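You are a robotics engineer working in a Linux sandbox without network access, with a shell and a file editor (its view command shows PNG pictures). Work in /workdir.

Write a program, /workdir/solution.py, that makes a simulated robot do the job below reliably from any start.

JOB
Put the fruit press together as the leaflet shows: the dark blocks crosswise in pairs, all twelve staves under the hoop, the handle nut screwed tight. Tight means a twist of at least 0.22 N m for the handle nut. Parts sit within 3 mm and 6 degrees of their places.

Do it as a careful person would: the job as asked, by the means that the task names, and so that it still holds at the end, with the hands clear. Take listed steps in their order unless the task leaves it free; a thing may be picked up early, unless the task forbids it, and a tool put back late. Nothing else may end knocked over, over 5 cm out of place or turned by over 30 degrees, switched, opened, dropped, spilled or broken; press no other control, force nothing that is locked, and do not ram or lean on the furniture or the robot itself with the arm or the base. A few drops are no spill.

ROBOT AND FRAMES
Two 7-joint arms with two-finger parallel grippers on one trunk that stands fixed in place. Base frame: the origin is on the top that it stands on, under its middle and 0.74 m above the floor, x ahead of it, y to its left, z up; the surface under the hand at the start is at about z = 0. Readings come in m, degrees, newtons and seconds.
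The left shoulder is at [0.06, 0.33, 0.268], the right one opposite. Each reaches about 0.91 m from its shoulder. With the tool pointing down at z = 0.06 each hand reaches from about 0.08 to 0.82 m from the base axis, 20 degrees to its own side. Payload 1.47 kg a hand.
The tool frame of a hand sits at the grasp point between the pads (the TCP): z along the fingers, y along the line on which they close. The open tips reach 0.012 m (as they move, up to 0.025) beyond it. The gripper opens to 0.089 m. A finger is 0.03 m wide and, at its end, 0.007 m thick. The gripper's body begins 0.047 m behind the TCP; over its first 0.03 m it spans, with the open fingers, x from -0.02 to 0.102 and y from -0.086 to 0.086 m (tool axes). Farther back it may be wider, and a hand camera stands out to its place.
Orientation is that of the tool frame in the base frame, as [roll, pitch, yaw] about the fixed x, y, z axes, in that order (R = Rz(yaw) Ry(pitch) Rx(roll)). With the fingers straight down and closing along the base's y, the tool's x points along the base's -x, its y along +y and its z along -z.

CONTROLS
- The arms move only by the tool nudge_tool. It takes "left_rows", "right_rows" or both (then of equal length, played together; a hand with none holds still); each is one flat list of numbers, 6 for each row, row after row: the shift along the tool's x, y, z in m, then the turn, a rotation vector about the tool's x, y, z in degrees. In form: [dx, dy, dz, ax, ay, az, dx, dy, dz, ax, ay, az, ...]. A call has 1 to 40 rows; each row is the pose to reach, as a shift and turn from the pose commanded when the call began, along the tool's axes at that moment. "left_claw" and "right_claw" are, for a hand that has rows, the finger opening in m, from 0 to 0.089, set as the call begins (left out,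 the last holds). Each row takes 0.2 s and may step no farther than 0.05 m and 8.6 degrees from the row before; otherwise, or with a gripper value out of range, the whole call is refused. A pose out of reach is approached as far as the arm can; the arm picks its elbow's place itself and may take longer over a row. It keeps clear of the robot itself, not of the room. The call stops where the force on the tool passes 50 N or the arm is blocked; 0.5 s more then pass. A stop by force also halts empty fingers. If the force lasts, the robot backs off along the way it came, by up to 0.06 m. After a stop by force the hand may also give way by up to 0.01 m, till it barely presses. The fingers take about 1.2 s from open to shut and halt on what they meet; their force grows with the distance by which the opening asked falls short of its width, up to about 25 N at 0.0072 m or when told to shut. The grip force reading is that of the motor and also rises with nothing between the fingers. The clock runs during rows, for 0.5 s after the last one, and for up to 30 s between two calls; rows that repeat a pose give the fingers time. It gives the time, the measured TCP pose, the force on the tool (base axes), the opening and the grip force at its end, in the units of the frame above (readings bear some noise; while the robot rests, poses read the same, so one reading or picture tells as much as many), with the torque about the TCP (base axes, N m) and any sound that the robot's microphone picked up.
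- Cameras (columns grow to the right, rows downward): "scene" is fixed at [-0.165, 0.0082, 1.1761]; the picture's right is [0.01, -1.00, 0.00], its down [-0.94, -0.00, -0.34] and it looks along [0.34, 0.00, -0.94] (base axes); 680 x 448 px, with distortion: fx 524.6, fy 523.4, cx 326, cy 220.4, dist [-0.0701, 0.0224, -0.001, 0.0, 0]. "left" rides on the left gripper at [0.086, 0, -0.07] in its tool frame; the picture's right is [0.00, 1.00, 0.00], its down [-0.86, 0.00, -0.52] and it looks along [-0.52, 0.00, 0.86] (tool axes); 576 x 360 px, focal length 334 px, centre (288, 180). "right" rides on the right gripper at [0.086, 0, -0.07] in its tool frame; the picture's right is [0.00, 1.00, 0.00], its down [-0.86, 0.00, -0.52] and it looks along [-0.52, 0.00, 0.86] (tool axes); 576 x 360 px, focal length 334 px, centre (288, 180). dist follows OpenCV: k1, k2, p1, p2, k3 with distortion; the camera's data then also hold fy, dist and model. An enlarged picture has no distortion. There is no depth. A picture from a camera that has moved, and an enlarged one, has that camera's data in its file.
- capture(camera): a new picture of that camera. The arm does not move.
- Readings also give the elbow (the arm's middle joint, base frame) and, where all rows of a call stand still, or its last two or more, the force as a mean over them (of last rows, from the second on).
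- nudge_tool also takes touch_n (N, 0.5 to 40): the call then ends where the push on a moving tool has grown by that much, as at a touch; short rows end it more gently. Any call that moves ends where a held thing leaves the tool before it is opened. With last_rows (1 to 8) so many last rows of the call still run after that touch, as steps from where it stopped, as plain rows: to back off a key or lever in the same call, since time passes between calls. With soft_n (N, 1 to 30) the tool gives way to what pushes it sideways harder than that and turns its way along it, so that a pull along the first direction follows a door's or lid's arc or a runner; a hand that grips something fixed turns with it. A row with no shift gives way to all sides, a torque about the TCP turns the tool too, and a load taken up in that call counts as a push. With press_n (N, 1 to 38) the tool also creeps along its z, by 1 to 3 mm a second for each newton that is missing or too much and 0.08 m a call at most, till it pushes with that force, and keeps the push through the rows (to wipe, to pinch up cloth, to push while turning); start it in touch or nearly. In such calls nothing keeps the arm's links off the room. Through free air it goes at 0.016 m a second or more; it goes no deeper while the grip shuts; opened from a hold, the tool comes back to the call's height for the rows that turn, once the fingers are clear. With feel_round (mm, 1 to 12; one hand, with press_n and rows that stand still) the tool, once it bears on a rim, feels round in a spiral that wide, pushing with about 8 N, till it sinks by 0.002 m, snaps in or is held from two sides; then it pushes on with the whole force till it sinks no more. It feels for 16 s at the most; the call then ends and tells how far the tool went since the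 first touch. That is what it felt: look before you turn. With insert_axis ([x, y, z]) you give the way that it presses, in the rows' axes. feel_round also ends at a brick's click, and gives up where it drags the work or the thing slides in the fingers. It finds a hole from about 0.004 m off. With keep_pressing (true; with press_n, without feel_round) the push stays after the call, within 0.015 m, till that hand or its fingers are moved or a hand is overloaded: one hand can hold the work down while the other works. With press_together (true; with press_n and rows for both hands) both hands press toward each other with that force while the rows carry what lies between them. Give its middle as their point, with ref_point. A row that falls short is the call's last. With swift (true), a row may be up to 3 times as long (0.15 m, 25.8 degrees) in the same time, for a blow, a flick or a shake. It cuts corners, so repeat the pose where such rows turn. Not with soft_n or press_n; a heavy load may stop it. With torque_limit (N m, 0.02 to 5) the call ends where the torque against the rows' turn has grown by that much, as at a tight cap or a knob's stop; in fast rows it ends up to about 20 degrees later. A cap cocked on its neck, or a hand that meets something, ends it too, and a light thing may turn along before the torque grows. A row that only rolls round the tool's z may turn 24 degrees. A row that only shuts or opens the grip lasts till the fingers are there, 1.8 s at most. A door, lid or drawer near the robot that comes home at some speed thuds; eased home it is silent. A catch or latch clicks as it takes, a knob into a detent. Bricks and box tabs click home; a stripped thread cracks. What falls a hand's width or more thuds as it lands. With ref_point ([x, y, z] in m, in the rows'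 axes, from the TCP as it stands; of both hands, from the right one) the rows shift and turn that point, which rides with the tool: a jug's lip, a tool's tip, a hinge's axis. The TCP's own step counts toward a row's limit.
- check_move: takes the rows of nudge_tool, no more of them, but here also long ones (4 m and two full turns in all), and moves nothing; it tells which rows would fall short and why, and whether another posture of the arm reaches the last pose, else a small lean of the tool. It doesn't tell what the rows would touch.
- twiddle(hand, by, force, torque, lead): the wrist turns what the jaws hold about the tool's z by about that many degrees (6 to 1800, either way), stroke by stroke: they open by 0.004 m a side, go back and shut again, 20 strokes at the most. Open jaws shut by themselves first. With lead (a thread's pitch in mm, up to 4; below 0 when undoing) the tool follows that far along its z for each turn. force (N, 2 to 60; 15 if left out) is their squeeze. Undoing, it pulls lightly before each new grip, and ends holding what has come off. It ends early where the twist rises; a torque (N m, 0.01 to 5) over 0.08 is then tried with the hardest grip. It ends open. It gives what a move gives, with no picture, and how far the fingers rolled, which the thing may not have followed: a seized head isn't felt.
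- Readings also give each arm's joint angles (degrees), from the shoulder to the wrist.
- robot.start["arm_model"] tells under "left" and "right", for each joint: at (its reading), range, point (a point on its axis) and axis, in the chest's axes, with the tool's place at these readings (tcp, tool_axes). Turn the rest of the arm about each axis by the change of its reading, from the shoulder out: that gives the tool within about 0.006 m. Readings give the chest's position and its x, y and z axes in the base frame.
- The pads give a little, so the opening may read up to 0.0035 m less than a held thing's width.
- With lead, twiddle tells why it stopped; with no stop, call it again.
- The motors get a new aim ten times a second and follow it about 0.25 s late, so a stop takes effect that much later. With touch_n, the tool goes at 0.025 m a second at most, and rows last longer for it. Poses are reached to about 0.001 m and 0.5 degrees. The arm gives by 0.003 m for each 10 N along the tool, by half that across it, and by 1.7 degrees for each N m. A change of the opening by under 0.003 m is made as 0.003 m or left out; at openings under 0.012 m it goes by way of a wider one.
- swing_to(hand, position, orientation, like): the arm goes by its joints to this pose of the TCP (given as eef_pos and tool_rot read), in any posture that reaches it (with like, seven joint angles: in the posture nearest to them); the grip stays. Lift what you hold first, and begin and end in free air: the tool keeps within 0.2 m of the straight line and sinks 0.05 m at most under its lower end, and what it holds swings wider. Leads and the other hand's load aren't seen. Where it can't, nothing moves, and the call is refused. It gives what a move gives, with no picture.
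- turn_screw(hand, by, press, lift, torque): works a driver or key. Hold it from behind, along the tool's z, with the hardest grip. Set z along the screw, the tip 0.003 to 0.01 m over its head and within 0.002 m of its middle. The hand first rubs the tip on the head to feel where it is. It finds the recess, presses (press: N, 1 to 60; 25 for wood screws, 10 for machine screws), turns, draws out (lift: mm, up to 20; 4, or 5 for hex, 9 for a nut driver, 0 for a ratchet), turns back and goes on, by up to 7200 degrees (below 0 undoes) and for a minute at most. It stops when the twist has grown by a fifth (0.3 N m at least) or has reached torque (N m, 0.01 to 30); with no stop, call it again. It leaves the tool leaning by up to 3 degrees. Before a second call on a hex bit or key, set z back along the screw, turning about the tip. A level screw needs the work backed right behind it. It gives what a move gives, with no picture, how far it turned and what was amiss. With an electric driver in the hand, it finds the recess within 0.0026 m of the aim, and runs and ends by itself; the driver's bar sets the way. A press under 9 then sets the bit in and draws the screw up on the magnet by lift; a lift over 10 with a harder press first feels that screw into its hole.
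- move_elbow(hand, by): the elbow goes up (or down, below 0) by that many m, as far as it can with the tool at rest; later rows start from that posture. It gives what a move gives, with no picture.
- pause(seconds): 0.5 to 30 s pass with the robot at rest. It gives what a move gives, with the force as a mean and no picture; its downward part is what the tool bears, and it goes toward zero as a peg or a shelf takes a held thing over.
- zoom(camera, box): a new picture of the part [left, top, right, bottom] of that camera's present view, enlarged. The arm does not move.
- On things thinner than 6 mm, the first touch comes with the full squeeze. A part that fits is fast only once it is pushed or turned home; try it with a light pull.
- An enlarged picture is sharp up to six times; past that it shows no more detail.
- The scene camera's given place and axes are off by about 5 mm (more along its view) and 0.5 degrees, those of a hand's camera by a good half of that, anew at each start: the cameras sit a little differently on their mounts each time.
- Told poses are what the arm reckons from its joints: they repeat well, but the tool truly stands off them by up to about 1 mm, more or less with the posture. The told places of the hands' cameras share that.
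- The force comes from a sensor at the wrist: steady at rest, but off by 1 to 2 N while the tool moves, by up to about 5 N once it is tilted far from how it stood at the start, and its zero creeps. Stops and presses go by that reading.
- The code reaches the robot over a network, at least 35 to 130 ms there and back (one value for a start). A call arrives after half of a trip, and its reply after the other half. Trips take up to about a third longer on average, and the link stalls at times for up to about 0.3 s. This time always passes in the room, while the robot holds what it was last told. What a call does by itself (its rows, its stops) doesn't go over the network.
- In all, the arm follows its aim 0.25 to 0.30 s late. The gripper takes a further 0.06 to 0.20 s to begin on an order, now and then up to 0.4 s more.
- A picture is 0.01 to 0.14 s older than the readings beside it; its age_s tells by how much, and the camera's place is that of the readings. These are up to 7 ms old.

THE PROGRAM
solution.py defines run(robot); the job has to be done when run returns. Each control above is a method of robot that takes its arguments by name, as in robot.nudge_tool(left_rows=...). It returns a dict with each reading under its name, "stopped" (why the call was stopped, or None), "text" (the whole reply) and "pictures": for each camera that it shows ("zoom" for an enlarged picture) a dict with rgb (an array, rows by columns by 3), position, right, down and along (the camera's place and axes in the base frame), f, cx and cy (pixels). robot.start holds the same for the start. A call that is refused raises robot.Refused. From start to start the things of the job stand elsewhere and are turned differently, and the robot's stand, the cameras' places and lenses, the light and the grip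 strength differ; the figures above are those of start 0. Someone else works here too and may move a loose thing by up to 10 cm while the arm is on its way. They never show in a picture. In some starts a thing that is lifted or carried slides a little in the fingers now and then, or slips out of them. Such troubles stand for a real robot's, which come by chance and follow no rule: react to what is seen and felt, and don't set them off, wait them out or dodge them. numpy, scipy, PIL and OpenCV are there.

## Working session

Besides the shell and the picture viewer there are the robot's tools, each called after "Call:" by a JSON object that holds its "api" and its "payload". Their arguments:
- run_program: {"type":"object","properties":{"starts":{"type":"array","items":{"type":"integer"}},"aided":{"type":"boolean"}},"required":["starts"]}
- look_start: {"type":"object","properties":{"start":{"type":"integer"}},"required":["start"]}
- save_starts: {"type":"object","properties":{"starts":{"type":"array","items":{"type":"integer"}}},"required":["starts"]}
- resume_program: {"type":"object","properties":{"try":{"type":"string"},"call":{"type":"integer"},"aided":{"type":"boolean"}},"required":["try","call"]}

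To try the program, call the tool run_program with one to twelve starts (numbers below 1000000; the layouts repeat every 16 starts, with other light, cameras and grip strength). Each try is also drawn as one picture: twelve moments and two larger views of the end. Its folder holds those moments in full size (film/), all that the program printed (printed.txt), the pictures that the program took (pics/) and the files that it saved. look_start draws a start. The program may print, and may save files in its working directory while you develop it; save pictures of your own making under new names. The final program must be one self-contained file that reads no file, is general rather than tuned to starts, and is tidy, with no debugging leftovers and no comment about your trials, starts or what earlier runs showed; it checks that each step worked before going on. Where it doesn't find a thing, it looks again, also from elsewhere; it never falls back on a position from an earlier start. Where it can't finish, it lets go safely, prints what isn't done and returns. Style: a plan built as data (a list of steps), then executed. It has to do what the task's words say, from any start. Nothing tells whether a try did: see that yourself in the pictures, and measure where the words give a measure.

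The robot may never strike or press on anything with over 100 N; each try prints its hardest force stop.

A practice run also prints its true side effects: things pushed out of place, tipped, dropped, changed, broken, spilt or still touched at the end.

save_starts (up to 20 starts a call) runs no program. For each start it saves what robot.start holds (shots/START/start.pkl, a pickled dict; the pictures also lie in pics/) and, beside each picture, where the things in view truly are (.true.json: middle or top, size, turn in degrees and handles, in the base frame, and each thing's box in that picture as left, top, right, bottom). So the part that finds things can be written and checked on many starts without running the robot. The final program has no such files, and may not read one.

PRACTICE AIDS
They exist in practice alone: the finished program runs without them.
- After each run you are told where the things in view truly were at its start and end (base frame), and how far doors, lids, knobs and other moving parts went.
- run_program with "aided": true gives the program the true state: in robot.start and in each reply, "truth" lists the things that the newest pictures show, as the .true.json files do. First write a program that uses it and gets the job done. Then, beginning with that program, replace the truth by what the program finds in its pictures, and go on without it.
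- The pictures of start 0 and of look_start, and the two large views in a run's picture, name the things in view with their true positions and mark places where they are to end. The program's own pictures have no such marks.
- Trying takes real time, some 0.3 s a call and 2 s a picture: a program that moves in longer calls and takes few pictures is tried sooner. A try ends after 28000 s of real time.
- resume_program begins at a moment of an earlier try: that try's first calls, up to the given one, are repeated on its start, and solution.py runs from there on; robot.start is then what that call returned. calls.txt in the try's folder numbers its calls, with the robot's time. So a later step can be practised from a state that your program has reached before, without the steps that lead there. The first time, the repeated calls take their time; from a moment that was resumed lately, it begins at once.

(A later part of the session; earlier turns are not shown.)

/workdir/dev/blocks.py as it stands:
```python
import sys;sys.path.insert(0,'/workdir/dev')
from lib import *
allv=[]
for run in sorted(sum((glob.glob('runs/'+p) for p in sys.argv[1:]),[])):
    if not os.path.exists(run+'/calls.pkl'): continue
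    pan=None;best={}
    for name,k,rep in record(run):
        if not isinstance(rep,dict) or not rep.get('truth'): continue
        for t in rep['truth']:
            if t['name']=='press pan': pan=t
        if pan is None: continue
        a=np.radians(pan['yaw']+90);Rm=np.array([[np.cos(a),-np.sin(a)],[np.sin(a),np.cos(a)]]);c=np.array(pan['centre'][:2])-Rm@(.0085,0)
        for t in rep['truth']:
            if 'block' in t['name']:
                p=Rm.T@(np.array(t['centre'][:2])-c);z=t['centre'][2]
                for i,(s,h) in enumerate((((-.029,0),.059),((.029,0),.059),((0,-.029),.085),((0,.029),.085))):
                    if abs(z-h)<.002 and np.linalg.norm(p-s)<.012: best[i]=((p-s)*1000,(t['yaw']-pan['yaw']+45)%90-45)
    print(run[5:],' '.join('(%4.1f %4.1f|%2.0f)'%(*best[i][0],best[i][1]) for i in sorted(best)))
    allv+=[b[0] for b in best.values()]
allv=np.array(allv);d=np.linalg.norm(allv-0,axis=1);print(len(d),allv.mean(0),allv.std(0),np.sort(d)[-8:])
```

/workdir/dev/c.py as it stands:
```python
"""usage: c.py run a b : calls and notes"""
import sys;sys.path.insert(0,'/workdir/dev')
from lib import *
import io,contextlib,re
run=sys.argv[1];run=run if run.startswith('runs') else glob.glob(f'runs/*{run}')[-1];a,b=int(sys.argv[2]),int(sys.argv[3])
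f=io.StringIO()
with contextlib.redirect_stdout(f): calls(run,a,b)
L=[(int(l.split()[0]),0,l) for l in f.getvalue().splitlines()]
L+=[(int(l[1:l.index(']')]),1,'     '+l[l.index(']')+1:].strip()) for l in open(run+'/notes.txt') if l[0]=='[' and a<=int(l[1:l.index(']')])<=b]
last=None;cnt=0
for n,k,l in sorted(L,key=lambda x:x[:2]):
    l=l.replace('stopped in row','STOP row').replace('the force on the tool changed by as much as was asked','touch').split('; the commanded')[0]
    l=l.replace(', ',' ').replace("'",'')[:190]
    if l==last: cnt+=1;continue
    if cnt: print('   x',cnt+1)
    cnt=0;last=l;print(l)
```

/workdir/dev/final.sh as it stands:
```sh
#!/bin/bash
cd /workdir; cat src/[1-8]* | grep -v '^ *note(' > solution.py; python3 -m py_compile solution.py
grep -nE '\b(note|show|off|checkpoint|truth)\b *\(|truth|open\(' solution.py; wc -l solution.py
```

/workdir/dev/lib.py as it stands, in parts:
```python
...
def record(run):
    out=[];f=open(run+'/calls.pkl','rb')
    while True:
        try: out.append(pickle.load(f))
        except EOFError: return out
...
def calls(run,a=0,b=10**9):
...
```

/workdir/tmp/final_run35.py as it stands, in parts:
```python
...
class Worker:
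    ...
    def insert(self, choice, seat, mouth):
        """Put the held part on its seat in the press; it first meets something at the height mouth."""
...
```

Call:
{"api": "run_program", "payload": {"starts": [1005,1007,1009,1011,1013,1014], "aided": true}}

```text
start 1005: the program ran to its end; ended at 1276 s after 695 calls; force stops 0; side effects: none; picture: runs/036_start1005/film.png
truly, at the start (base frame, m): press pan middle [0.318, 0.03, 0.068], turned -90.0 degrees; oak stave middle [0.391, 0.313, 0.056], turned -12.0 degrees; oak stave middle [0.381, 0.264, 0.056], turned -12.0 degrees; oak stave middle [0.371, 0.215, 0.056], turned -12.0 degrees; oak stave middle [0.446, 0.301, 0.056], turned -12.0 degrees; oak stave middle [0.436, 0.252, 0.056], turned -12.0 degrees; oak stave middle [0.426, 0.203, 0.056], turned -12.0 degrees; oak stave middle [0.418, -0.121, 0.056], turned -5.0 degrees; oak stave middle [0.413, -0.171, 0.056], turned -5.0 degrees; oak stave middle [0.409, -0.221, 0.056], turned -5.0 degrees; oak stave middle [0.473, -0.126, 0.056], turned -5.0 degrees; oak stave middle [0.469, -0.176, 0.056], turned -5.0 degrees; oak stave middle [0.465, -0.226, 0.056], turned -5.0 degrees; dark press block middle [0.506, 0.388, 0.013], turned 160.0 degrees; dark press block middle [0.052, 0.138, 0.013], turned -29.0 degrees; dark press block middle [0.291, 0.374, 0.013], turned 1.0 degrees
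truly, at the end (base frame, m): press pan middle [0.318, 0.03, 0.068], turned -90.0 degrees; oak stave middle [0.276, 0.088, 0.08], turned -60.0 degrees; oak stave middle [0.343, -0.028, 0.08], turned -60.0 degrees; oak stave middle [0.252, -0.004, 0.08], turned -150.0 degrees; oak stave middle [0.252, 0.063, 0.08], turned -31.0 degrees; oak stave middle [0.368, -0.004, 0.08], turned -31.0 degrees; oak stave middle [0.276, -0.028, 0.08], turned 60.0 degrees; oak stave middle [0.243, 0.031, 0.08], turned 0.0 degrees; oak stave middle [0.31, 0.097, 0.08], turned 90.0 degrees; oak stave middle [0.368, 0.064, 0.08], turned 30.0 degrees; oak stave middle [0.31, -0.037, 0.08], turned -90.0 degrees; oak stave middle [0.343, 0.088, 0.08], turned 60.0 degrees; oak stave middle [0.377, 0.03, 0.08], turned 0.0 degrees; dark press block middle [0.28, 0.029, 0.059], turned 90.0 degrees; dark press block middle [0.31, 0.058, 0.085], turned 180.0 degrees; dark press block middle [0.31, 0.002, 0.085], turned 180.0 degrees
[517] == shift nut left 1.31 2 3 (-22.8 0.0 22.5 | 160.4 -0.0 81.7) (444.0 -373.9 3.3 | 11
The handle nut is down and bore a twist of 0.44 N m.
The press is put together.
calls 694 real 2079 cpu 162

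start 1007: the program ran to its end; ended at 1221 s after 693 calls; force stops 0; side effects: none; picture: runs/036_start1007/film.png
truly, at the start (base frame, m): press pan middle [0.368, 0.03, 0.068], turned -90.0 degrees; oak stave middle [0.475, 0.318, 0.056], turned 0.0 degrees; oak stave middle [0.475, 0.268, 0.056], turned 0.0 degrees; oak stave middle [0.474, 0.218, 0.056], turned 0.0 degrees; oak stave middle [0.531, 0.318, 0.056], turned 0.0 degrees; oak stave middle [0.531, 0.268, 0.056], turned 0.0 degrees; oak stave middle [0.53, 0.218, 0.056], turned 0.0 degrees; oak stave middle [0.464, -0.122, 0.056], turned -7.0 degrees; oak stave middle [0.458, -0.172, 0.056], turned -7.0 degrees; oak stave middle [0.452, -0.221, 0.056], turned -7.0 degrees; oak stave middle [0.519, -0.128, 0.056], turned -7.0 degrees; oak stave middle [0.514, -0.178, 0.056], turned -7.0 degrees; oak stave middle [0.508, -0.228, 0.056], turned -7.0 degrees; dark press block middle [0.221, 0.286, 0.013], turned 39.0 degrees; dark press block middle [0.214, 0.424, 0.013], turned 106.0 degrees; dark press block middle [0.474, 0.441, 0.013], turned 119.0 degrees
truly, at the end (base frame, m): press pan middle [0.368, 0.03, 0.068], turned -90.0 degrees; oak stave middle [0.303, 0.064, 0.08], turned -30.0 degrees; oak stave middle [0.394, -0.027, 0.08], turned -60.0 degrees; oak stave middle [0.302, -0.003, 0.08], turned 30.0 degrees; oak stave middle [0.326, -0.028, 0.08], turned 60.0 degrees; oak stave middle [0.327, 0.088, 0.08], turned -60.0 degrees; oak stave middle [0.418, -0.003, 0.08], turned -30.0 degrees; oak stave middle [0.427, 0.03, 0.08], turned 0.0 degrees; oak stave middle [0.36, -0.037, 0.08], turned 90.0 degrees; oak stave middle [0.394, 0.088, 0.08], turned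 60.0 degrees; oak stave middle [0.293, 0.03, 0.08], turned 0.0 degrees; oak stave middle [0.36, 0.097, 0.08], turned 91.0 degrees; oak stave middle [0.419, 0.063, 0.08], turned 30.0 degrees; dark press block middle [0.36, 0.002, 0.085], turned 0.0 degrees; dark press block middle [0.331, 0.031, 0.059], turned -90.0 degrees; dark press block middle [0.361, 0.058, 0.085], turned -180.0 degrees
Setback: the left hand met something: stopped in row 8 (left hand): the force on the tool changed by as much as was asked; the commanded pose now lies on the row's line, as far along as the tool got.
[524] == shift nut right 0.91 0 3 (-21.6 0.0 23.4 | 0.0 135.0 0.0) (443.7 -372.3 3.3 | 16.
The handle nut is down and bore a twist of 0.41 N m.
The press is put together.
calls 693 real 2023 cpu 158

start 1009: the program ran to its end; ended at 1321 s after 745 calls; force stops 0; side effects: none; picture: runs/036_start1009/film.png
truly, at the start (base frame, m): press pan middle [0.368, -0.07, 0.068], turned -90.0 degrees; oak stave middle [0.465, 0.225, 0.056], turned 2.0 degrees; oak stave middle [0.467, 0.175, 0.056], turned 2.0 degrees; oak stave middle [0.469, 0.125, 0.056], turned 2.0 degrees; oak stave middle [0.521, 0.227, 0.056], turned 2.0 degrees; oak stave middle [0.523, 0.177, 0.056], turned 2.0 degrees; oak stave middle [0.525, 0.127, 0.056], turned 2.0 degrees; oak stave middle [0.46, -0.231, 0.056], turned -13.0 degrees; oak stave middle [0.449, -0.28, 0.056], turned -13.0 degrees; oak stave middle [0.438, -0.329, 0.056], turned -13.0 degrees; oak stave middle [0.515, -0.243, 0.056], turned -13.0 degrees; oak stave middle [0.504, -0.292, 0.056], turned -13.0 degrees; oak stave middle [0.493, -0.341, 0.056], turned -13.0 degrees; dark press block middle [0.362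, 0.129, 0.013], turned 96.0 degrees; dark press block middle [0.311, 0.22, 0.013], turned -3.0 degrees; dark press block middle [0.395, 0.403, 0.013], turned -131.0 degrees
truly, at the end (base frame, m): press pan middle [0.368, -0.07, 0.068], turned -90.0 degrees; oak stave middle [0.302, -0.103, 0.08], turned -150.0 degrees; oak stave middle [0.36, -0.137, 0.08], turned -90.0 degrees; oak stave middle [0.293, -0.07, 0.08], turned 0.0 degrees; oak stave middle [0.427, -0.07, 0.08], turned 0.0 degrees; oak stave middle [0.326, -0.128, 0.08], turned -120.0 degrees; oak stave middle [0.361, -0.003, 0.08], turned 90.0 degrees; oak stave middle [0.418, -0.036, 0.08], turned 30.0 degrees; oak stave middle [0.302, -0.037, 0.08], turned -30.0 degrees; oak stave middle [0.393, -0.012, 0.08], turned 60.0 degrees; oak stave middle [0.393, -0.128, 0.08], turned -60.0 degrees; oak stave middle [0.418, -0.104, 0.08], turned -30.0 degrees; oak stave middle [0.326, -0.012, 0.08], turned -60.0 degrees; dark press block middle [0.36, -0.1, 0.085], turned 0.0 degrees; dark press block middle [0.36, -0.041, 0.085], turned 0.0 degrees; dark press block middle [0.39, -0.07, 0.059], turned 90.0 degrees
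Setback: the block is off its seat.
[544] == shift nut right 0.55 0 10 (-12.6 0.0 8.0 | 0.0 90.0 0.0) (463.0 -513.8 15.0 | -69
[567] == shift nut right 0.39 0 3 (-21.6 0.0 23.4 | 0.0 135.0 0.0) (463.3 -491.5 3.3 | -5.
Setback: the nut is not where it was.
The handle nut is down and bore a twist of 0.43 N m.
The press is put together.
calls 745 real 2142 cpu 151

start 1011: the program ran to its end; ended at 1459 s after 818 calls; force stops 0; side effects: none; picture: runs/036_start1011/film.png
truly, at the start (base frame, m): press pan middle [0.25, 0.079, 0.068], turned -84.0 degrees; oak stave middle [0.449, 0.303, 0.056], turned -11.0 degrees; oak stave middle [0.439, 0.254, 0.056], turned -11.0 degrees; oak stave middle [0.43, 0.205, 0.056], turned -11.0 degrees; oak stave middle [0.504, 0.292, 0.056], turned -11.0 degrees; oak stave middle [0.494, 0.243, 0.056], turned -11.0 degrees; oak stave middle [0.485, 0.194, 0.056], turned -11.0 degrees; oak stave middle [0.434, -0.142, 0.056], turned -4.0 degrees; oak stave middle [0.43, -0.192, 0.056], turned -4.0 degrees; oak stave middle [0.426, -0.242, 0.056], turned -4.0 degrees; oak stave middle [0.489, -0.146, 0.056], turned -4.0 degrees; oak stave middle [0.486, -0.196, 0.056], turned -4.0 degrees; oak stave middle [0.482, -0.246, 0.056], turned -4.0 degrees; dark press block middle [0.465, 0.038, 0.013], turned 6.0 degrees; dark press block middle [0.332, 0.292, 0.013], turned 83.0 degrees; dark press block middle [0.228, 0.256, 0.013], turned 8.0 degrees
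truly, at the end (base frame, m): press pan middle [0.25, 0.079, 0.068], turned -84.0 degrees; oak stave middle [0.202, 0.133, 0.08], turned -54.0 degrees; oak stave middle [0.28, 0.024, 0.08], turned -54.0 degrees; oak stave middle [0.214, 0.017, 0.08], turned 66.0 degrees; oak stave middle [0.18, 0.106, 0.08], turned -25.0 degrees; oak stave middle [0.302, 0.051, 0.08], turned -24.0 degrees; oak stave middle [0.187, 0.039, 0.08], turned 36.0 degrees; oak stave middle [0.175, 0.072, 0.08], turned 6.0 degrees; oak stave middle [0.268, 0.139, 0.08], turned 66.0 degrees; oak stave middle [0.308, 0.085, 0.08], turned 6.0 degrees; oak stave middle [0.249, 0.012, 0.08], turned -84.0 degrees; oak stave middle [0.234, 0.145, 0.08], turned 96.0 degrees; oak stave middle [0.295, 0.117, 0.08], turned 37.0 degrees; dark press block middle [0.213, 0.076, 0.059], turned 97.0 degrees; dark press block middle [0.271, 0.081, 0.059], turned -83.0 degrees; dark press block middle [0.237, 0.107, 0.085], turned -174.0 degrees
Setback: the block slipped out of the fingers.
[100] == shift block left 0.12 0 16 (-15.8 0.0 13.0 | 69.3 69.3 69.3) (472.2 1.3 11.0 | -1
[119] == shift block right 3.8 15 17 (19.0 0.0 26.3 | -0.0 -125.0 -0.0) (463.0 10.5 0.0 | 
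Setback: the right hand met something: stopped in row 10 (right hand): the force on the tool changed by as much as was asked; the commanded pose now lies on the row's line, as far along as the tool got.
[134] == shift block right 3.9 15 17 (19.0 0.0 26.3 | -0.0 -125.0 -0.0) (463.0 10.5 0.0 | 
Setback: the block slipped out of the fingers.
Setback: the block is off its seat.
[638] == shift nut right 0.86 0 10 (-12.6 0.0 8.0 | 0.0 90.0 0.0) (542.0 -383.0 15.0 | -12
[659] == shift nut right 1.57 0 3 (-21.6 0.0 23.4 | 0.0 135.0 0.0) (520.0 -383.4 3.3 | 11.
The handle nut is down and bore a twist of 0.44 N m.
The press is put together.
calls 818 real 2248 cpu 172

start 1013: the program ran to its end; ended at 1291 s after 730 calls; force stops 0; side effects: none; picture: runs/036_start1013/film.png
truly, at the start (base frame, m): press pan middle [0.368, -0.02, 0.068], turned -90.0 degrees; oak stave middle [0.475, 0.231, 0.056], turned 1.0 degrees; oak stave middle [0.476, 0.181, 0.056], turned 1.0 degrees; oak stave middle [0.476, 0.131, 0.056], turned 1.0 degrees; oak stave middle [0.531, 0.231, 0.056], turned 1.0 degrees; oak stave middle [0.532, 0.181, 0.056], turned 1.0 degrees; oak stave middle [0.532, 0.131, 0.056], turned 1.0 degrees; oak stave middle [0.444, -0.205, 0.056], turned 6.0 degrees; oak stave middle [0.449, -0.254, 0.056], turned 6.0 degrees; oak stave middle [0.454, -0.304, 0.056], turned 6.0 degrees; oak stave middle [0.499, -0.199, 0.056], turned 6.0 degrees; oak stave middle [0.505, -0.249, 0.056], turned 6.0 degrees; oak stave middle [0.51, -0.298, 0.056], turned 6.0 degrees; dark press block middle [0.347, 0.439, 0.013], turned 61.0 degrees; dark press block middle [0.313, 0.307, 0.013], turned -176.0 degrees; dark press block middle [0.434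, 0.315, 0.013], turned 121.0 degrees
truly, at the end (base frame, m): press pan middle [0.369, -0.02, 0.068], turned -90.0 degrees; oak stave middle [0.327, 0.038, 0.08], turned -60.0 degrees; oak stave middle [0.428, -0.02, 0.08], turned 0.0 degrees; oak stave middle [0.293, -0.02, 0.08], turned 0.0 degrees; oak stave middle [0.302, 0.014, 0.08], turned -29.0 degrees; oak stave middle [0.361, 0.047, 0.08], turned -90.0 degrees; oak stave middle [0.36, -0.087, 0.08], turned -90.0 degrees; oak stave middle [0.419, -0.053, 0.08], turned -30.0 degrees; oak stave middle [0.302, -0.053, 0.08], turned 30.0 degrees; oak stave middle [0.394, 0.038, 0.08], turned 60.0 degrees; oak stave middle [0.394, -0.078, 0.08], turned -60.0 degrees; oak stave middle [0.418, 0.014, 0.08], turned 30.0 degrees; oak stave middle [0.326, -0.078, 0.08], turned 60.0 degrees; dark press block middle [0.39, -0.02, 0.059], turned 90.0 degrees; dark press block middle [0.36, -0.048, 0.085], turned 180.0 degrees; dark press block middle [0.332, -0.021, 0.059], turned -90.0 degrees
Setback: the disc is not where it was.
[535] == shift nut right 0.49 0 10 (-12.6 0.0 8.0 | 0.0 90.0 0.0) (406.0 -464.5 15.0 | -69
[557] == shift nut right 0.36 0 3 (-21.6 0.0 23.4 | 0.0 135.0 0.0) (405.7 -442.2 3.3 | -16
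The handle nut is down and bore a twist of 0.47 N m.
The press is put together.
calls 730 real 2085 cpu 148

start 1014: the program ran to its end; ended at 1198 s after 674 calls; force stops 0; side effects: none; picture: runs/036_start1014/film.png
truly, at the start (base frame, m): press pan middle [0.213, -0.062, 0.068], turned -70.0 degrees; oak stave middle [0.435, 0.021, 0.056], turned 20.0 degrees; oak stave middle [0.453, -0.026, 0.056], turned 20.0 degrees; oak stave middle [0.47, -0.073, 0.056], turned 20.0 degrees; oak stave middle [0.488, 0.04, 0.056], turned 20.0 degrees; oak stave middle [0.505, -0.007, 0.056], turned 20.0 degrees; oak stave middle [0.522, -0.053, 0.056], turned 20.0 degrees; oak stave middle [0.383, -0.344, 0.056], turned 22.0 degrees; oak stave middle [0.401, -0.391, 0.056], turned 22.0 degrees; oak stave middle [0.42, -0.437, 0.056], turned 22.0 degrees; oak stave middle [0.435, -0.323, 0.056], turned 22.0 degrees; oak stave middle [0.453, -0.37, 0.056], turned 22.0 degrees; oak stave middle [0.472, -0.416, 0.056], turned 22.0 degrees; dark press block middle [0.336, 0.159, 0.013], turned -11.0 degrees; dark press block middle [0.441, 0.147, 0.013], turned -177.0 degrees; dark press block middle [0.165, 0.128, 0.013], turned -110.0 degrees
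truly, at the end (base frame, m): press pan middle [0.213, -0.062, 0.068], turned -70.0 degrees; oak stave middle [0.248, -0.013, 0.08], turned 49.0 degrees; oak stave middle [0.217, 0.001, 0.08], turned 80.0 degrees; oak stave middle [0.183, -0.002, 0.08], turned 110.0 degrees; oak stave middle [0.154, -0.022, 0.08], turned -40.0 degrees; oak stave middle [0.257, -0.107, 0.08], turned -40.0 degrees; oak stave middle [0.271, -0.076, 0.08], turned -10.0 degrees; oak stave middle [0.142, -0.088, 0.08], turned -160.0 degrees; oak stave middle [0.162, -0.116, 0.08], turned 50.0 degrees; oak stave middle [0.194, -0.13, 0.08], turned 80.0 degrees; oak stave middle [0.268, -0.042, 0.08], turned 20.0 degrees; oak stave middle [0.228, -0.127, 0.08], turned 110.0 degrees; oak stave middle [0.139, -0.053, 0.08], turned 170.0 degrees; dark press block middle [0.233, -0.055, 0.059], turned 110.0 degrees; dark press block middle [0.179, -0.075, 0.059], turned 110.0 degrees; dark press block middle [0.195, -0.038, 0.085], turned -160.0 degrees
[512] == shift nut right 2.08 2 3 (-22.8 0.0 22.5 | 160.4 -0.0 81.7) (520.3 -564.6 3.3 | -
The handle nut is down and bore a twist of 0.42 N m.
The press is put together.
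calls 674 real 2031 cpu 148
```

```bash
cd /workdir; dev/final.sh; cmp solution.py tmp/final_run35.py && echo same as run 35; export OMP_NUM_THREADS=1 OPENBLAS_NUM_THREADS=1; grep -n setback runs/036*/notes.txt | cut -c1-150; python3 dev/blocks.py '036*'
```

```text
1968 solution.py
same as run 35
runs/036_start1007/notes.txt:39:[136] setback the left hand met something: stopped in row 8 (left hand): the force on the tool changed by as much as w
runs/036_start1009/notes.txt:56:[178] setback the block is off its seat
runs/036_start1009/notes.txt:218:[591] setback the nut is not where it was
runs/036_start1011/notes.txt:24:[91] setback the block slipped out of the fingers
runs/036_start1011/notes.txt:33:[127] setback the right hand met something: stopped in row 10 (right hand): the force on the tool changed by as much a
runs/036_start1011/notes.txt:61:[211] setback the block slipped out of the fingers
runs/036_start1011/notes.txt:85:[282] setback the block is off its seat
runs/036_start1013/notes.txt:13:[59] setback the disc is not where it was
036_start1005 (-0.5 -1.0| 0) ( 0.5  1.0| 0) ( 0.5 -1.0| 0)
036_start1007 ( 0.5  1.0| 0) ( 0.5  1.0| 0) ( 1.5 -1.0| 0)
036_start1009 ( 1.5  0.0| 0) ( 0.5 -1.0| 0) ( 0.5  0.0| 0)
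036_start1011 ( 0.4  0.9| 1) ( 0.6 -0.2| 1) (-1.5  0.2| 0)
036_start1013 ( 0.5 -1.0| 0) ( 0.5  0.0| 0) (-0.5  1.0| 0)
036_start1014 ( 1.1 -0.6| 0) ( 0.7 -0.3| 0) (-0.2 -0.3| 0)
18 [ 0.3926 -0.0699] [0.696  0.7556] [1.118  1.118  1.118  1.118  1.2507 1.5    1.516  1.8028]
```

```bash
cd /workdir; export OMP_NUM_THREADS=1 OPENBLAS_NUM_THREADS=1; echo 1007; python3 dev/c.py 036_start1007 130 150; echo; echo 1011; python3 dev/c.py 036_start1011 118 145;  echo; python3 dev/c.py 036_start1011 262 292; echo; echo 1009;  python3 dev/c.py 036_start1009 160 190
```

```text
1007
130 swing l  [0.3282 0.0303 0.245] [-179.4 29.1 180.0] F [0.1 0.1 0.3] w 0.0889 239.4 
131 swing l  [0.2969 0.1267 0.1803] [175.3 2.0 -166.3] F [-0.1 -0.4 -0.1] w 0.0889 240.7 
132 swing l  [0.2267 0.1467 0.1649] [-179.8 -28.0 -156.9] F [0.3 -0.1 -0.3] w 0.0889 242.0 
133 swing l  [0.2271 0.1466 0.1046] [-179.9 -28.1 -157.0] F [0.0 -0.4 -0.2] w 0.0889 243.0 
134 zoom l
     examine block (-0.3 0.8 0.1 | -0.0 0.0 -0.0) [1.   0.91 1.  ]
135 nudge l  [0.2076 0.1391 0.0649] [-179.9 -28.0 -157.0] F [0.0 -0.4 -0.1] w 0.0889 244.3 
136 nudge l {touch_n: 8} [0.1963 0.1333 0.0415] [-180.0 -28.0 -156.9] F [-0.2 -0.4 0.6] w 0.0889 246.3 STOP row 8 (left hand): touch
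     setback the left hand met something: STOP row 8 (left hand): touch
137 nudge l  [0.1962 0.1332 0.1839] [-180.0 -27.9 -156.9] F [0.4 -0.4 0.2] w 0.0889 248.3 
138 swing l  [0.1395 0.1183 0.2318] [177.7 -15.6 -168.6] F [0.0 -0.8 -0.3] w 0.0889 249.7 
139 swing l  [0.0904 0.1254 0.2816] [-179.9 -2.8 -177.0] F [0.2 -0.5 -0.1] w 0.0889 250.8 
140 capture l
141 swing l  [0.1424 0.2045 0.2119] [-180.0 -16.3 -176.8] F [0.0 -0.5 0.0] w 0.0889 252.6 
142 zoom l
143 swing l  [0.1417 0.2054 0.3316] [179.9 -16.0 -176.9] F [-0.3 0.0 -0.4] w 0.0889 254.1 
144 swing l  [0.1608 0.1778 0.3268] [174.6 -5.4 -121.2] F [0.4 -0.2 0.0] w 0.0889 255.9 
145 swing l  [0.1797 0.1514 0.3232] [180.0 -3.0 -67.0] F [-0.2 -0.2 -0.1] w 0.0889 257.7 
146 swing l  [0.1802 0.1513 0.2037] [180.0 -2.9 -67.0] F [0.0 -0.3 0.3] w 0.0889 258.9 
147 zoom l
     seek block (156.8 205.2 -0.0 | 0.0 -0.0 24.9) 1 [((157.1 204.7 -0.2 | -0.0 0.1 24.8) array([1. 1. 1.]) T[0.4 0.7 -0.2 tilt 0/0])]
     == block left 1.09 3
148 swing l  [0.2503 0.251 0.1033] [-179.9 30.3 -51.1] F [0.4 -0.6 -0.1] w 0.0889 264.5 
149 zoom l
     examine block (-1.0 0.8 -0.0 | -0.0 -0.5 0.0) [1.   0.79 1.  ]
150 nudge l  [0.2362 0.2658 0.0641] [-179.8 30.2 -51.1] F [0.3 -0.4 -0.2] w 0.0889 265.8 

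1011
118 nudge l  [0.4631 0.0094 0.0666] [-179.9 0.1 -135.0] F [0.5 0.0 -0.1] w 0.0409 229.1 
119 nudge l  [0.4623 0.0099 0.1911] [-179.9 0.1 -135.0] F [0.3 0.1 0.2] w 0.0409 230.9 
     == shift block right 3.8 15 17 (19.0 0.0 26.3 | -0.0 -125.0 -0.0) (463.0 10.5 0.0 | 0.0 0.0 135.0)
120 swing l  [0.5464 0.2911 0.293] [-178.0 2.0 -67.7] F [0.5 0.0 0.2] w 0.0409 235.7 
121 swing l  [0.4388 0.5552 0.3808] [-180.0 -0.2 0.3] F [0.2 0.0 0.1] w 0.0409 237.1 
122 swing r  [0.4723 -0.2437 0.2801] [169.2 17.8 59.6] F [0.2 -0.1 0.1] w 0.0888 238.9 
123 swing r  [0.482 -0.0954 0.2014] [171.3 27.6 94.7] F [0.4 0.3 0.4] w 0.0888 240.2 
124 swing r  [0.4172 0.0568 0.1042] [-179.9 34.9 134.8] F [0.1 0.1 0.3] w 0.0888 241.4 
125 zoom r
     examine block (-0.5 -2.3 -0.5 | 0.7 -0.3 0.2) [0.98 1.   1.  ]
126 nudge r  [0.4337 0.0354 0.0654] [-179.9 35.3 135.8] F [0.2 -0.2 0.0] w 0.0888 242.8 
127 nudge r {touch_n: 8} [0.4503 0.0231 0.0356] [179.7 34.3 135.6] F [0.0 0.2 0.3] w 0.0888 245.4 STOP row 10 (right hand): touch
     setback the right hand met something: STOP row 10 (right hand): touch
128 nudge r  [0.4491 0.0238 0.1846] [179.7 34.4 135.6] F [0.3 0.0 0.1] w 0.0888 247.5 
129 swing r  [0.4199 0.0952 0.2807] [-180.0 -2.8 115.6] F [0.3 0.1 0.3] w 0.0888 249.3 
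130 capture r
131 swing r  [0.4367 0.063 0.2015] [-180.0 -3.0 115.6] F [0.1 0.3 -0.1] w 0.0888 251.1 
132 zoom r
133 swing r  [0.404 0.0044 0.2016] [179.8 -3.0 -174.4] F [0.2 0.3 0.3] w 0.0888 253.6 
134 zoom r
     seek block (471.5 1.1 11.0 | -34.7 -85.1 -34.6) 1 [((471.0 0.3 10.7 | -34.8 -85.1 -34.7) array([0.99 1.   1.  ]) T[-0.4 -0.6 -0.2 tilt 90/90])]
     == shift block right 3.9 15 17 (19.0 0.0 26.3 | -0.0 -125.0 -0.0) (463.0 10.5 0.0 | 0.0 0.0 135.0)
135 swing r  [0.4042 0.004 0.2619] [179.8 -3.0 -174.5] F [0.4 0.1 0.0] w 0.0888 256.9 
136 swing r  [0.4522 -0.0112 0.2105] [-160.8 -3.2 70.5] F [0.3 0.3 0.3] w 0.0888 259.6 
137 swing r  [0.508 -0.0361 0.163] [180.0 35.1 -44.7] F [0.6 0.3 0.3] w 0.0888 262.4 
138 swing r  [0.5082 -0.0361 0.103] [180.0 35.1 -44.5] F [0.3 0.0 0.0] w 0.0888 263.4 
139 zoom r
     examine block (0.2 -0.8 0.0 | 0.2 -0.4 0.2) [0.98 0.93 1.  ]
140 nudge r  [0.4899 -0.0176 0.0668] [-179.9 35.0 -44.0] F [0.4 0.3 0.3] w 0.0888 264.8 
141 nudge r {touch_n: 8} [0.4719 0.0007 0.0298] [-179.9 35.0 -44.1] F [0.5 0.2 0.4] w 0.0888 267.6 
142 zoom r
     examine block (-0.2 0.1 -0.6 | 0.2 0.1 0.1) [0.98 1.   1.  ]
143 nudge r {right_claw: 0.0} [0.4723 0.0005 0.0301] [-179.7 35.5 -44.0] F [0.1 0.3 0.8] w 0.0745 269.4 
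144 nudge r  [0.4717 0.0006 0.0547] [-179.5 35.0 -43.9] F [0.2 -0.1 0.0] w 0.0745 271.0 
145 nudge r  [0.4726 0.0006 0.16] [179.9 35.3 -44.3] F [0.5 0.3 -0.2] w 0.0745 272.9 

262 nudge r {touch_n: 8} [0.2217 0.2696 0.023] [-180.0 11.9 -86.8] F [0.1 0.4 0.5] w 0.0888 455.6 
263 capture r
     examine block (-0.3 -0.1 0.2 | 0.1 -0.2 0.1) [0.89 0.83 1.  ]
264 nudge r {right_claw: 0.0} [0.2217 0.2696 0.0234] [-180.0 11.9 -86.8] F [-0.1 0.4 0.9] w 0.0739 457.4 
265 nudge r  [0.2218 0.2692 0.0492] [-179.8 11.3 -86.3] F [0.2 0.3 0.3] w 0.0739 459.0 
266 nudge r  [0.2217 0.2686 0.1538] [179.9 11.9 -86.4] F [0.1 0.3 0.1] w 0.0739 460.8 
267 swing r  [0.2299 0.1922 0.171] [-179.9 0.2 5.6] F [0.2 0.4 0.1] w 0.0739 463.6 
268 swing r  [0.2384 0.1089 0.1948] [180.0 11.9 95.9] F [0.1 0.3 0.3] w 0.0739 466.3 
269 capture r
     in hand (-0.4 -0.4 -0.0 | -0.2 1.8 0.0) [0.92 0.81 0.87] T[-0.1 0.3 0.0 tilt 180/2]
     pan (-1.8 1.1 0.2 | -0.1 0.2 0.5) [0.71 0.97 0.67]
270 nudge r  [0.237 0.1101 0.1901] [179.9 14.0 96.2] F [0.3 0.1 0.4] w 0.0739 467.8 
271 nudge r  [0.2371 0.1101 0.1912] [-179.7 13.6 96.3] F [0.1 0.3 0.1] w 0.0739 468.8 
272 nudge r  [0.2369 0.1114 0.19] [179.8 13.9 96.2] F [0.4 0.1 0.4] w 0.0739 469.8 
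273 nudge r {touch_n: 4} [0.237 0.1099 0.1114] [179.8 13.9 96.2] F [0.2 0.4 0.3] w 0.0739 473.8 
274 nudge r  [0.2371 0.1096 0.1111] [-179.7 13.7 96.3] F [0.2 0.2 0.3] w 0.0739 474.8 
275 nudge r  [0.2367 0.1109 0.1096] [179.8 13.9 96.2] F [-0.2 0.0 0.0] w 0.0739 475.9 
276 nudge r  [0.2372 0.1093 0.1112] [-179.8 13.7 96.2] F [0.1 0.2 0.0] w 0.0739 477.1 
277 nudge r {touch_n: 5} [0.2369 0.1118 0.0953] [-180.0 13.8 96.3] F [0.5 -0.1 1.6] w 0.0739 479.1 STOP row 7 (right hand): touch
     lower (-1.6 0.1 -0.5 | -0.0 -0.0 0.1) [ 0.5 -0.1  1.6] (0 0)
278 nudge r {right_claw: 0.089} [0.2369 0.1118 0.0953] [-180.0 13.8 96.3] F [0.4 0.2 0.7] w 0.0888 480.5 
279 nudge r  [0.2367 0.1114 0.181] [-180.0 13.8 96.3] F [-0.1 0.2 0.4] w 0.0888 482.1 
280 capture r
     pan (-0.1 -0.1 0.4 | -0.1 0.2 -0.0) [0.72 0.99 0.66]
     placed (-1.2 -1.2 -1.1 | 0.0 -0.1 0.3) [0.89 1.   1.  ] T[0.9 -0.2 0.3 tilt 180/0]
281 swing r  [0.2372 0.1388 0.242] [179.9 -5.9 90.1] F [0.3 0.2 0.5] w 0.0888 484.8 
282 zoom r
     pan (1.2 -0.1 -0.2 | 0.1 0.0 -0.0) [0.76 0.98 0.84]
     placed (-2.3 -1.3 0.0 | 0.0 -0.1 0.4) [0.91 1.   1.  ] T[1.3 0.8 -0.2 tilt 180/0]
     setback the block is off its seat
283 swing r  [0.2695 0.1998 0.2812] [-179.9 -3.2 70.1] F [0.2 0.1 0.5] w 0.0888 486.7 
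284 capture r
285 swing r  [0.2561 0.1637 0.2747] [-179.9 -3.3 70.2] F [0.1 0.5 0.5] w 0.0888 488.3 
286 zoom r
287 swing r  [0.2564 0.1643 0.3937] [-179.9 -3.2 70.2] F [0.2 0.2 0.2] w 0.0888 489.9 
288 swing r  [0.1776 0.109 0.3953] [180.0 -2.9 -179.6] F [0.1 0.4 0.4] w 0.0888 492.8 
289 swing r  [0.1782 0.1093 0.2746] [-179.9 -3.0 -179.7] F [0.2 0.0 0.7] w 0.0888 494.0 
290 zoom r
     seek block (236.6 108.7 72.0 | -0.0 -0.0 -83.4) 0 [((236.0 108.6 71.8 | -0.0 -0.0 -83.0) array([0.92 1.   1.  ]) T[-0.7 -0.9 -0.2 tilt 180/0])]
     == block right 0.88 1
291 swing r  [0.1784 0.1091 0.3951] [179.8 -2.9 -179.7] F [0.4 0.3 0.7] w 0.0888 497.4 
292 swing r  [0.2331 0.1305 0.3037] [-180.0 12.0 97.1] F [0.5 0.2 0.4] w 0.0888 499.8 

1009
160 nudge l  [0.0902 0.1953 0.0497] [179.8 30.6 -73.1] F [-0.1 -0.4 -0.2] w 0.0741 292.9 
161 nudge l  [0.0903 0.196 0.1554] [179.9 30.3 -73.0] F [0.0 -0.3 -0.4] w 0.0741 294.7 
162 swing l  [0.0909 0.1961 0.2155] [179.9 30.4 -73.0] F [-0.1 -0.4 -0.3] w 0.0741 295.9 
163 swing l  [0.1661 0.0344 0.225] [176.8 17.6 3.0] F [0.0 0.2 -0.5] w 0.0741 297.9 
164 swing l  [0.3608 -0.0388 0.2553] [-179.8 29.9 89.9] F [0.6 0.2 -0.4] w 0.0741 299.9 
165 swing l  [0.3609 -0.0393 0.196] [-179.9 29.9 89.7] F [0.4 0.4 -0.1] w 0.0741 300.9 
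166 capture l
     in hand (0.3 0.2 -0.3 | 0.1 -0.7 -0.1) [0.98 0.91 0.95] T[-0.3 0.1 -0.1 tilt 1/0]
     pan (-0.1 -0.6 -0.5 | -0.0 -0.2 -0.1) [0.88 0.99 0.41]
167 nudge l  [0.3602 -0.038 0.1927] [179.7 29.6 88.9] F [0.6 0.2 -0.3] w 0.0741 302.4 
168 nudge l  [0.3607 -0.0385 0.1934] [179.7 29.7 89.0] F [0.7 0.1 -0.1] w 0.0741 303.4 
169 nudge l  [0.3598 -0.0387 0.1929] [-179.5 29.5 88.9] F [0.5 0.3 -0.3] w 0.0741 304.5 
170 nudge l {touch_n: 4} [0.3599 -0.0384 0.1129] [179.9 29.6 88.9] F [0.5 0.4 -0.4] w 0.0741 308.5 
171 nudge l  [0.3599 -0.0384 0.113] [179.9 29.6 88.9] F [0.6 0.3 -0.3] w 0.0741 309.6 
172 nudge l {touch_n: 5} [0.3617 -0.0395 0.0976] [179.9 29.6 88.9] F [0.5 0.3 0.2] w 0.0741 311.6 STOP row 7 (left hand): touch
     lower (0.9 1.5 0.0 | 0.0 -0.0 0.0) [0.5 0.3 0.2] (0 0)
173 nudge l {left_claw: 0.089} [0.3617 -0.0395 0.0976] [179.9 29.6 88.9] F [0.5 0.3 -0.1] w 0.0889 313.1 
174 nudge l  [0.362 -0.0391 0.1836] [179.8 29.6 88.9] F [0.6 0.4 0.0] w 0.0889 314.7 
175 capture l
     pan (-0.2 -0.0 -0.6 | -0.1 -0.2 0.0) [0.87 0.99 0.43]
     placed (0.9 2.1 0.1 | 0.1 -0.4 -0.4) [0.96 1.   1.  ] T[-1.1 -1.8 -0.7 tilt 0/0]
176 swing l  [0.3537 -0.0496 0.2083] [176.2 14.4 62.1] F [0.2 0.1 -0.1] w 0.0889 316.9 
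177 swing l  [0.3831 -0.0182 0.2427] [179.9 -5.8 44.9] F [0.4 -0.4 0.0] w 0.0889 318.2 
178 zoom l
     pan (0.5 0.3 -0.0 | 0.0 -0.0 0.0) [0.8  0.91 0.85]
     placed (1.0 2.3 -0.1 | 0.1 0.1 -0.6) [0.93 1.   1.  ] T[-1.2 -1.0 0.0 tilt 0/0]
     setback the block is off its seat
179 swing l  [0.4314 0.0262 0.2816] [179.9 -2.8 44.9] F [0.2 -0.1 -0.3] w 0.0889 319.8 
180 capture l
181 swing l  [0.4045 0.0008 0.2754] [179.9 -3.0 45.0] F [0.5 -0.1 -0.2] w 0.0889 321.2 
182 zoom l
183 swing l  [0.3573 -0.0107 0.2761] [179.7 1.4 -79.9] F [0.2 0.0 -0.4] w 0.0889 324.7 
184 swing l  [0.3098 -0.017 0.2757] [-179.9 -3.3 154.7] F [0.3 0.0 -0.3] w 0.0889 327.9 
185 zoom l
     seek block (363.0 -41.6 72.0 | -0.0 0.0 -91.2) 0 [((362.5 -42.0 71.9 | 0.0 0.0 -90.8) array([0.93 1.   1.  ]) T[-0.1 0.5 -0.1 tilt 0/0])]
     == block left 0.49 0
186 swing l  [0.3627 -0.0194 0.1843] [-179.8 -12.0 -90.9] F [0.6 0.1 -0.2] w 0.0889 331.9 
187 zoom l
     examine block (-1.4 0.8 -0.1 | -0.1 0.4 -0.1) [0.99 0.99 0.93]
188 nudge l  [0.3623 -0.0304 0.1399] [179.9 -12.4 -90.9] F [0.5 0.2 -0.1] w 0.0889 333.3 
189 nudge l {touch_n: 8} [0.3606 -0.0396 0.0957] [179.9 -12.4 -90.9] F [0.3 0.3 -0.1] w 0.0889 335.9 
190 capture l
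     examine block (-0.6 -0.1 0.5 | 0.0 -0.1 -0.0) [0.98 0.89 0.77]
```

```bash
cd /workdir; export OMP_NUM_THREADS=1 OPENBLAS_NUM_THREADS=1; cat > tmp/t13.py <<'E'
import sys;sys.path.insert(0,'/workdir/dev')
from lib import *
import re
for run in sorted(glob.glob('runs/02[89]*')+glob.glob('runs/03[0236]*')):
    if not os.path.exists(run+'/calls.pkl') or not os.path.exists(run+'/notes.txt'): continue
    ns=[(int(m[1]),m[2]) for m in re.finditer(r'\[(\d+)\] == hoop (\w+)',open(run+'/notes.txt').read())]
    if not ns: continue
    try: reps=[(n,k,r) for n,k,r in record(run)[1:] if isinstance(r,dict)]
    except Exception: continue
    for n0,h in ns:
        i=next((i for i in range(n0,min(n0+40,len(reps))) if reps[i][1].get(h+'_claw',1)==0),None)
        if i is None: continue
        print(run[5:],h[0],'w',[round(reps[j][2][h+'_opening']*1000,1) for j in range(i,i+4)],'g',[reps[j][2][h+'_grasp_force'] for j in (i,i+2)],'z %.4f'%reps[i][2][h+'_eef_pos'][2],'F',reps[i][2][h+'_contact_force'],reps[i+2][2][h+'_contact_force'][2],'dt %.1f'%(reps[i][2]['clock']-reps[i-1][2]['clock']))
E
python3 tmp/t13.py; for r in 035_start1013 034_start1007 035_start1011; do echo $r; done; sed -n '500,530p' runs/035_start1013/calls.txt | tr '\n' ';'
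```

```text
035_start1013
034_start1007
035_start1011
500 836.2 s nudge_tool;501 839.1 s swing_to;502 839.1 s capture;503 840.4 s nudge_tool;504 843.1 s nudge_tool;505 843.1 s capture;506 844.8 s nudge_tool;507 846.4 s nudge_tool;508 848.0 s nudge_tool;509 850.1 s nudge_tool;510 851.5 s swing_to;511 851.6 s capture;512 869.1 s swing_to;513 869.2 s zoom;514 871.6 s swing_to;515 871.6 s zoom;516 881.4 s swing_to;517 884.2 s swing_to;518 885.7 s nudge_tool;519 887.7 s swing_to;520 888.8 s swing_to;521 890.7 s swing_to;522 891.8 s swing_to;523 891.9 s zoom;524 894.0 s nudge_tool;525 896.8 s nudge_tool;526 896.9 s capture;527 898.9 s nudge_tool;528 900.5 s nudge_tool;529 902.4 s nudge_tool;530 903.6 s swing_to;Traceback (most recent call last):
  File "/workdir/tmp/t13.py", line 13, in <module>
    print(run[5:],h[0],'w',[round(reps[j][2][h+'_opening']*1000,1) for j in range(i,i+4)],'g',[reps[j][2][h+'_grasp_force'] for j in (i,i+2)],'z %.4f'%reps[i][2][h+'_eef_pos'][2],'F',reps[i][2][h+'_contact_force'],reps[i+2][2][h+'_contact_force'][2],'dt %.1f'%(reps[i][2]['clock']-reps[i-1][2]['clock']))
                                                                                                                                                                                                                                                                                         ~~~~~~~~~~~~^^^^^^^^^
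KeyError: 'clock'
```

```bash
cd /workdir; export OMP_NUM_THREADS=1 OPENBLAS_NUM_THREADS=1; sed -i "s/,'dt %.1f'%(reps\[i\]\[2\]\['clock'\]-reps\[i-1\]\[2\]\['clock'\]))/)/" tmp/t13.py; python3 tmp/t13.py
```

```text
028_start61 l w [20.8, 20.8, 20.8, 20.8] g [27.6, 28.2] z 0.0287 F [-0.7, 0.2, 0.4] -2.5
028_start63 l w [20.0, 20.0, 20.0, 20.0] g [24.9, 25.1] z 0.0286 F [0.2, 0.3, 0.1] -3.0
028_start64 l w [19.1, 19.1, 19.1, 19.1] g [28.1, 28.3] z 0.0290 F [1.7, -0.6, -0.3] -3.4
028_start65 r w [19.6, 19.6, 19.6, 19.6] g [27.5, 28.1] z 0.0277 F [0.6, -1.5, 0.6] -2.4
029_start59 l w [20.7, 20.7, 20.7, 20.7] g [28.3, 27.9] z 0.0287 F [0.9, 0.7, 0.4] -2.6
029_start62 l w [20.4, 20.4, 20.4, 20.4] g [23.2, 23.7] z 0.0273 F [-0.4, 0.0, 0.4] -2.9
029_start66 l w [19.9, 19.9, 19.9, 19.9] g [28.5, 28.1] z 0.0278 F [0.1, 0.9, 1.0] -2.1
029_start67 l w [19.1, 19.1, 19.1, 19.1] g [27.4, 28.5] z 0.0275 F [0.3, 0.2, -0.2] -2.7
029_start68 r w [20.4, 20.4, 20.4, 20.4] g [22.8, 23.3] z 0.0285 F [-0.1, 0.8, 0.1] -2.9
029_start69 r w [19.2, 19.2, 19.2, 19.2] g [28.3, 27.4] z 0.0296 F [-0.2, -0.5, 0.4] -2.5
029_start70 l w [20.4, 20.8, 22.1, 22.1] g [24.3, 23.9] z 0.0290 F [1.1, 1.1, -0.8] -3.5
029_start70 l w [20.8, 20.8, 20.8, 20.8] g [23.9, 24.0] z 0.1438 F [-0.1, 0.2, -0.6] -3.3
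029_start71 r w [20.0, 20.0, 20.0, 20.0] g [25.0, 25.0] z 0.0283 F [0.2, 0.9, 0.0] -2.9
030_start72 l w [20.4, 20.4, 20.4, 20.4] g [27.6, 27.6] z 0.0277 F [0.7, 0.1, 0.8] -1.9
030_start73 l w [19.6, 19.6, 19.6, 19.6] g [21.3, 21.8] z 0.0294 F [0.4, 0.8, 0.4] -2.3
030_start76 l w [20.8, 20.8, 20.8, 20.8] g [27.8, 28.2] z 0.0294 F [-0.4, 0.4, 0.4] -2.7
030_start82 l w [20.3, 20.3, 20.3, 20.3] g [23.5, 23.9] z 0.0288 F [0.1, 1.4, -0.3] -2.6
030_start87 r w [19.5, 19.5, 19.5, 19.5] g [27.4, 28.0] z 0.0286 F [-0.3, 0.0, 0.1] -3.0
032_start118 l w [20.7, 20.7, 22.2, 22.2] g [25.6, 26.1] z 0.0294 F [1.1, -0.7, -0.7] -3.6
032_start118 l w [20.7, 20.7, 20.7, 20.7] g [25.8, 25.9] z 0.1447 F [1.4, -0.7, -0.8] -3.6
032_start128 l w [20.9, 20.9, 20.9, 20.9] g [25.1, 24.6] z 0.0288 F [0.6, 0.6, 0.0] -2.5
032_start129 l w [20.7, 20.7, 20.7, 20.7] g [27.3, 28.0] z 0.0288 F [0.4, 0.2, 0.6] -2.1
032_start131 l w [19.9, 19.9, 19.9, 19.9] g [28.3, 27.7] z 0.0283 F [-0.7, 0.4, -0.4] -3.2
032_start132 l w [19.9, 19.9, 19.9, 19.9] g [27.8, 28.1] z 0.0290 F [-0.3, 0.1, 0.0] -2.9
032_start133 r w [18.8, 18.8, 18.8, 18.8] g [27.9, 27.6] z 0.0294 F [-0.3, -0.1, 0.8] -2.4
032_start138 r w [19.1, 19.1, 19.1, 19.1] g [28.5, 27.4] z 0.0283 F [-0.5, 0.8, 0.6] -2.7
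032_start139 l w [20.8, 20.8, 20.8, 20.8] g [20.8, 20.6] z 0.0293 F [0.0, 1.2, 0.0] -3.0
033_start146 l w [20.0, 20.0, 20.0, 20.0] g [27.9, 28.1] z 0.0282 F [-1.2, 0.3, -0.8] -3.6
033_start147 l w [19.7, 19.7, 19.7, 19.7] g [28.5, 28.0] z 0.0285 F [-0.5, 0.5, -0.2] -3.2
033_start148 l w [19.9, 19.9, 19.9, 19.9] g [28.3, 28.2] z 0.0283 F [1.0, -0.6, -0.4] -3.2
033_start150 l w [20.4, 20.7, 21.9, 21.9] g [28.1, 28.2] z 0.0290 F [-0.4, 0.7, 0.5] -2.5
033_start151 r w [19.5, 19.5, 19.5, 19.5] g [20.8, 20.8] z 0.0287 F [0.1, -0.5, 0.1] -2.4
033_start152 l w [20.3, 20.3, 20.3, 20.3] g [27.6, 28.2] z 0.0289 F [0.0, 0.8, 0.4] -2.6
033_start153 l w [19.1, 19.1, 19.1, 19.1] g [28.3, 28.0] z 0.0277 F [0.0, -0.5, 0.0] -2.7
033_start153 l w [19.1, 19.1, 19.1, 19.1] g [28.3, 28.0] z 0.0277 F [0.0, -0.5, 0.0] -2.7
033_start157 l w [19.2, 19.2, 19.2, 19.2] g [27.8, 28.0] z 0.0286 F [0.0, 0.8, 1.4] -1.6
033_start158 l w [18.6, 18.6, 18.6, 18.6] g [22.9, 22.9] z 0.0292 F [0.9, 1.2, 1.2] -2.0
033_start159 r w [19.6, 19.6, 19.6, 19.6] g [27.8, 27.5] z 0.0293 F [-0.6, 0.2, 0.6] -1.7
036_start1005 l w [20.4, 20.4, 20.4, 20.4] g [27.6, 27.8] z 0.0288 F [0.9, -0.3, 0.5] -2.3
036_start1007 l w [19.5, 19.5, 19.5, 19.5] g [27.6, 27.6] z 0.0295 F [0.3, -0.2, 0.5] -1.8
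036_start1009 r w [19.8, 19.8, 19.8, 19.8] g [27.5, 27.8] z 0.0284 F [-0.2, 0.1, 0.7] -2.5
036_start1011 l w [19.6, 19.6, 19.6, 19.6] g [27.9, 28.0] z 0.0292 F [0.4, -0.1, 0.5] -2.5
036_start1013 r w [19.2, 19.2, 19.2, 19.2] g [27.6, 27.8] z 0.0287 F [-0.6, -0.2, 0.8] -2.2
036_start1014 l w [20.5, 20.9, 21.6, 21.6] g [28.1, 27.8] z 0.0284 F [1.0, 0.2, 0.8] -2.2
```

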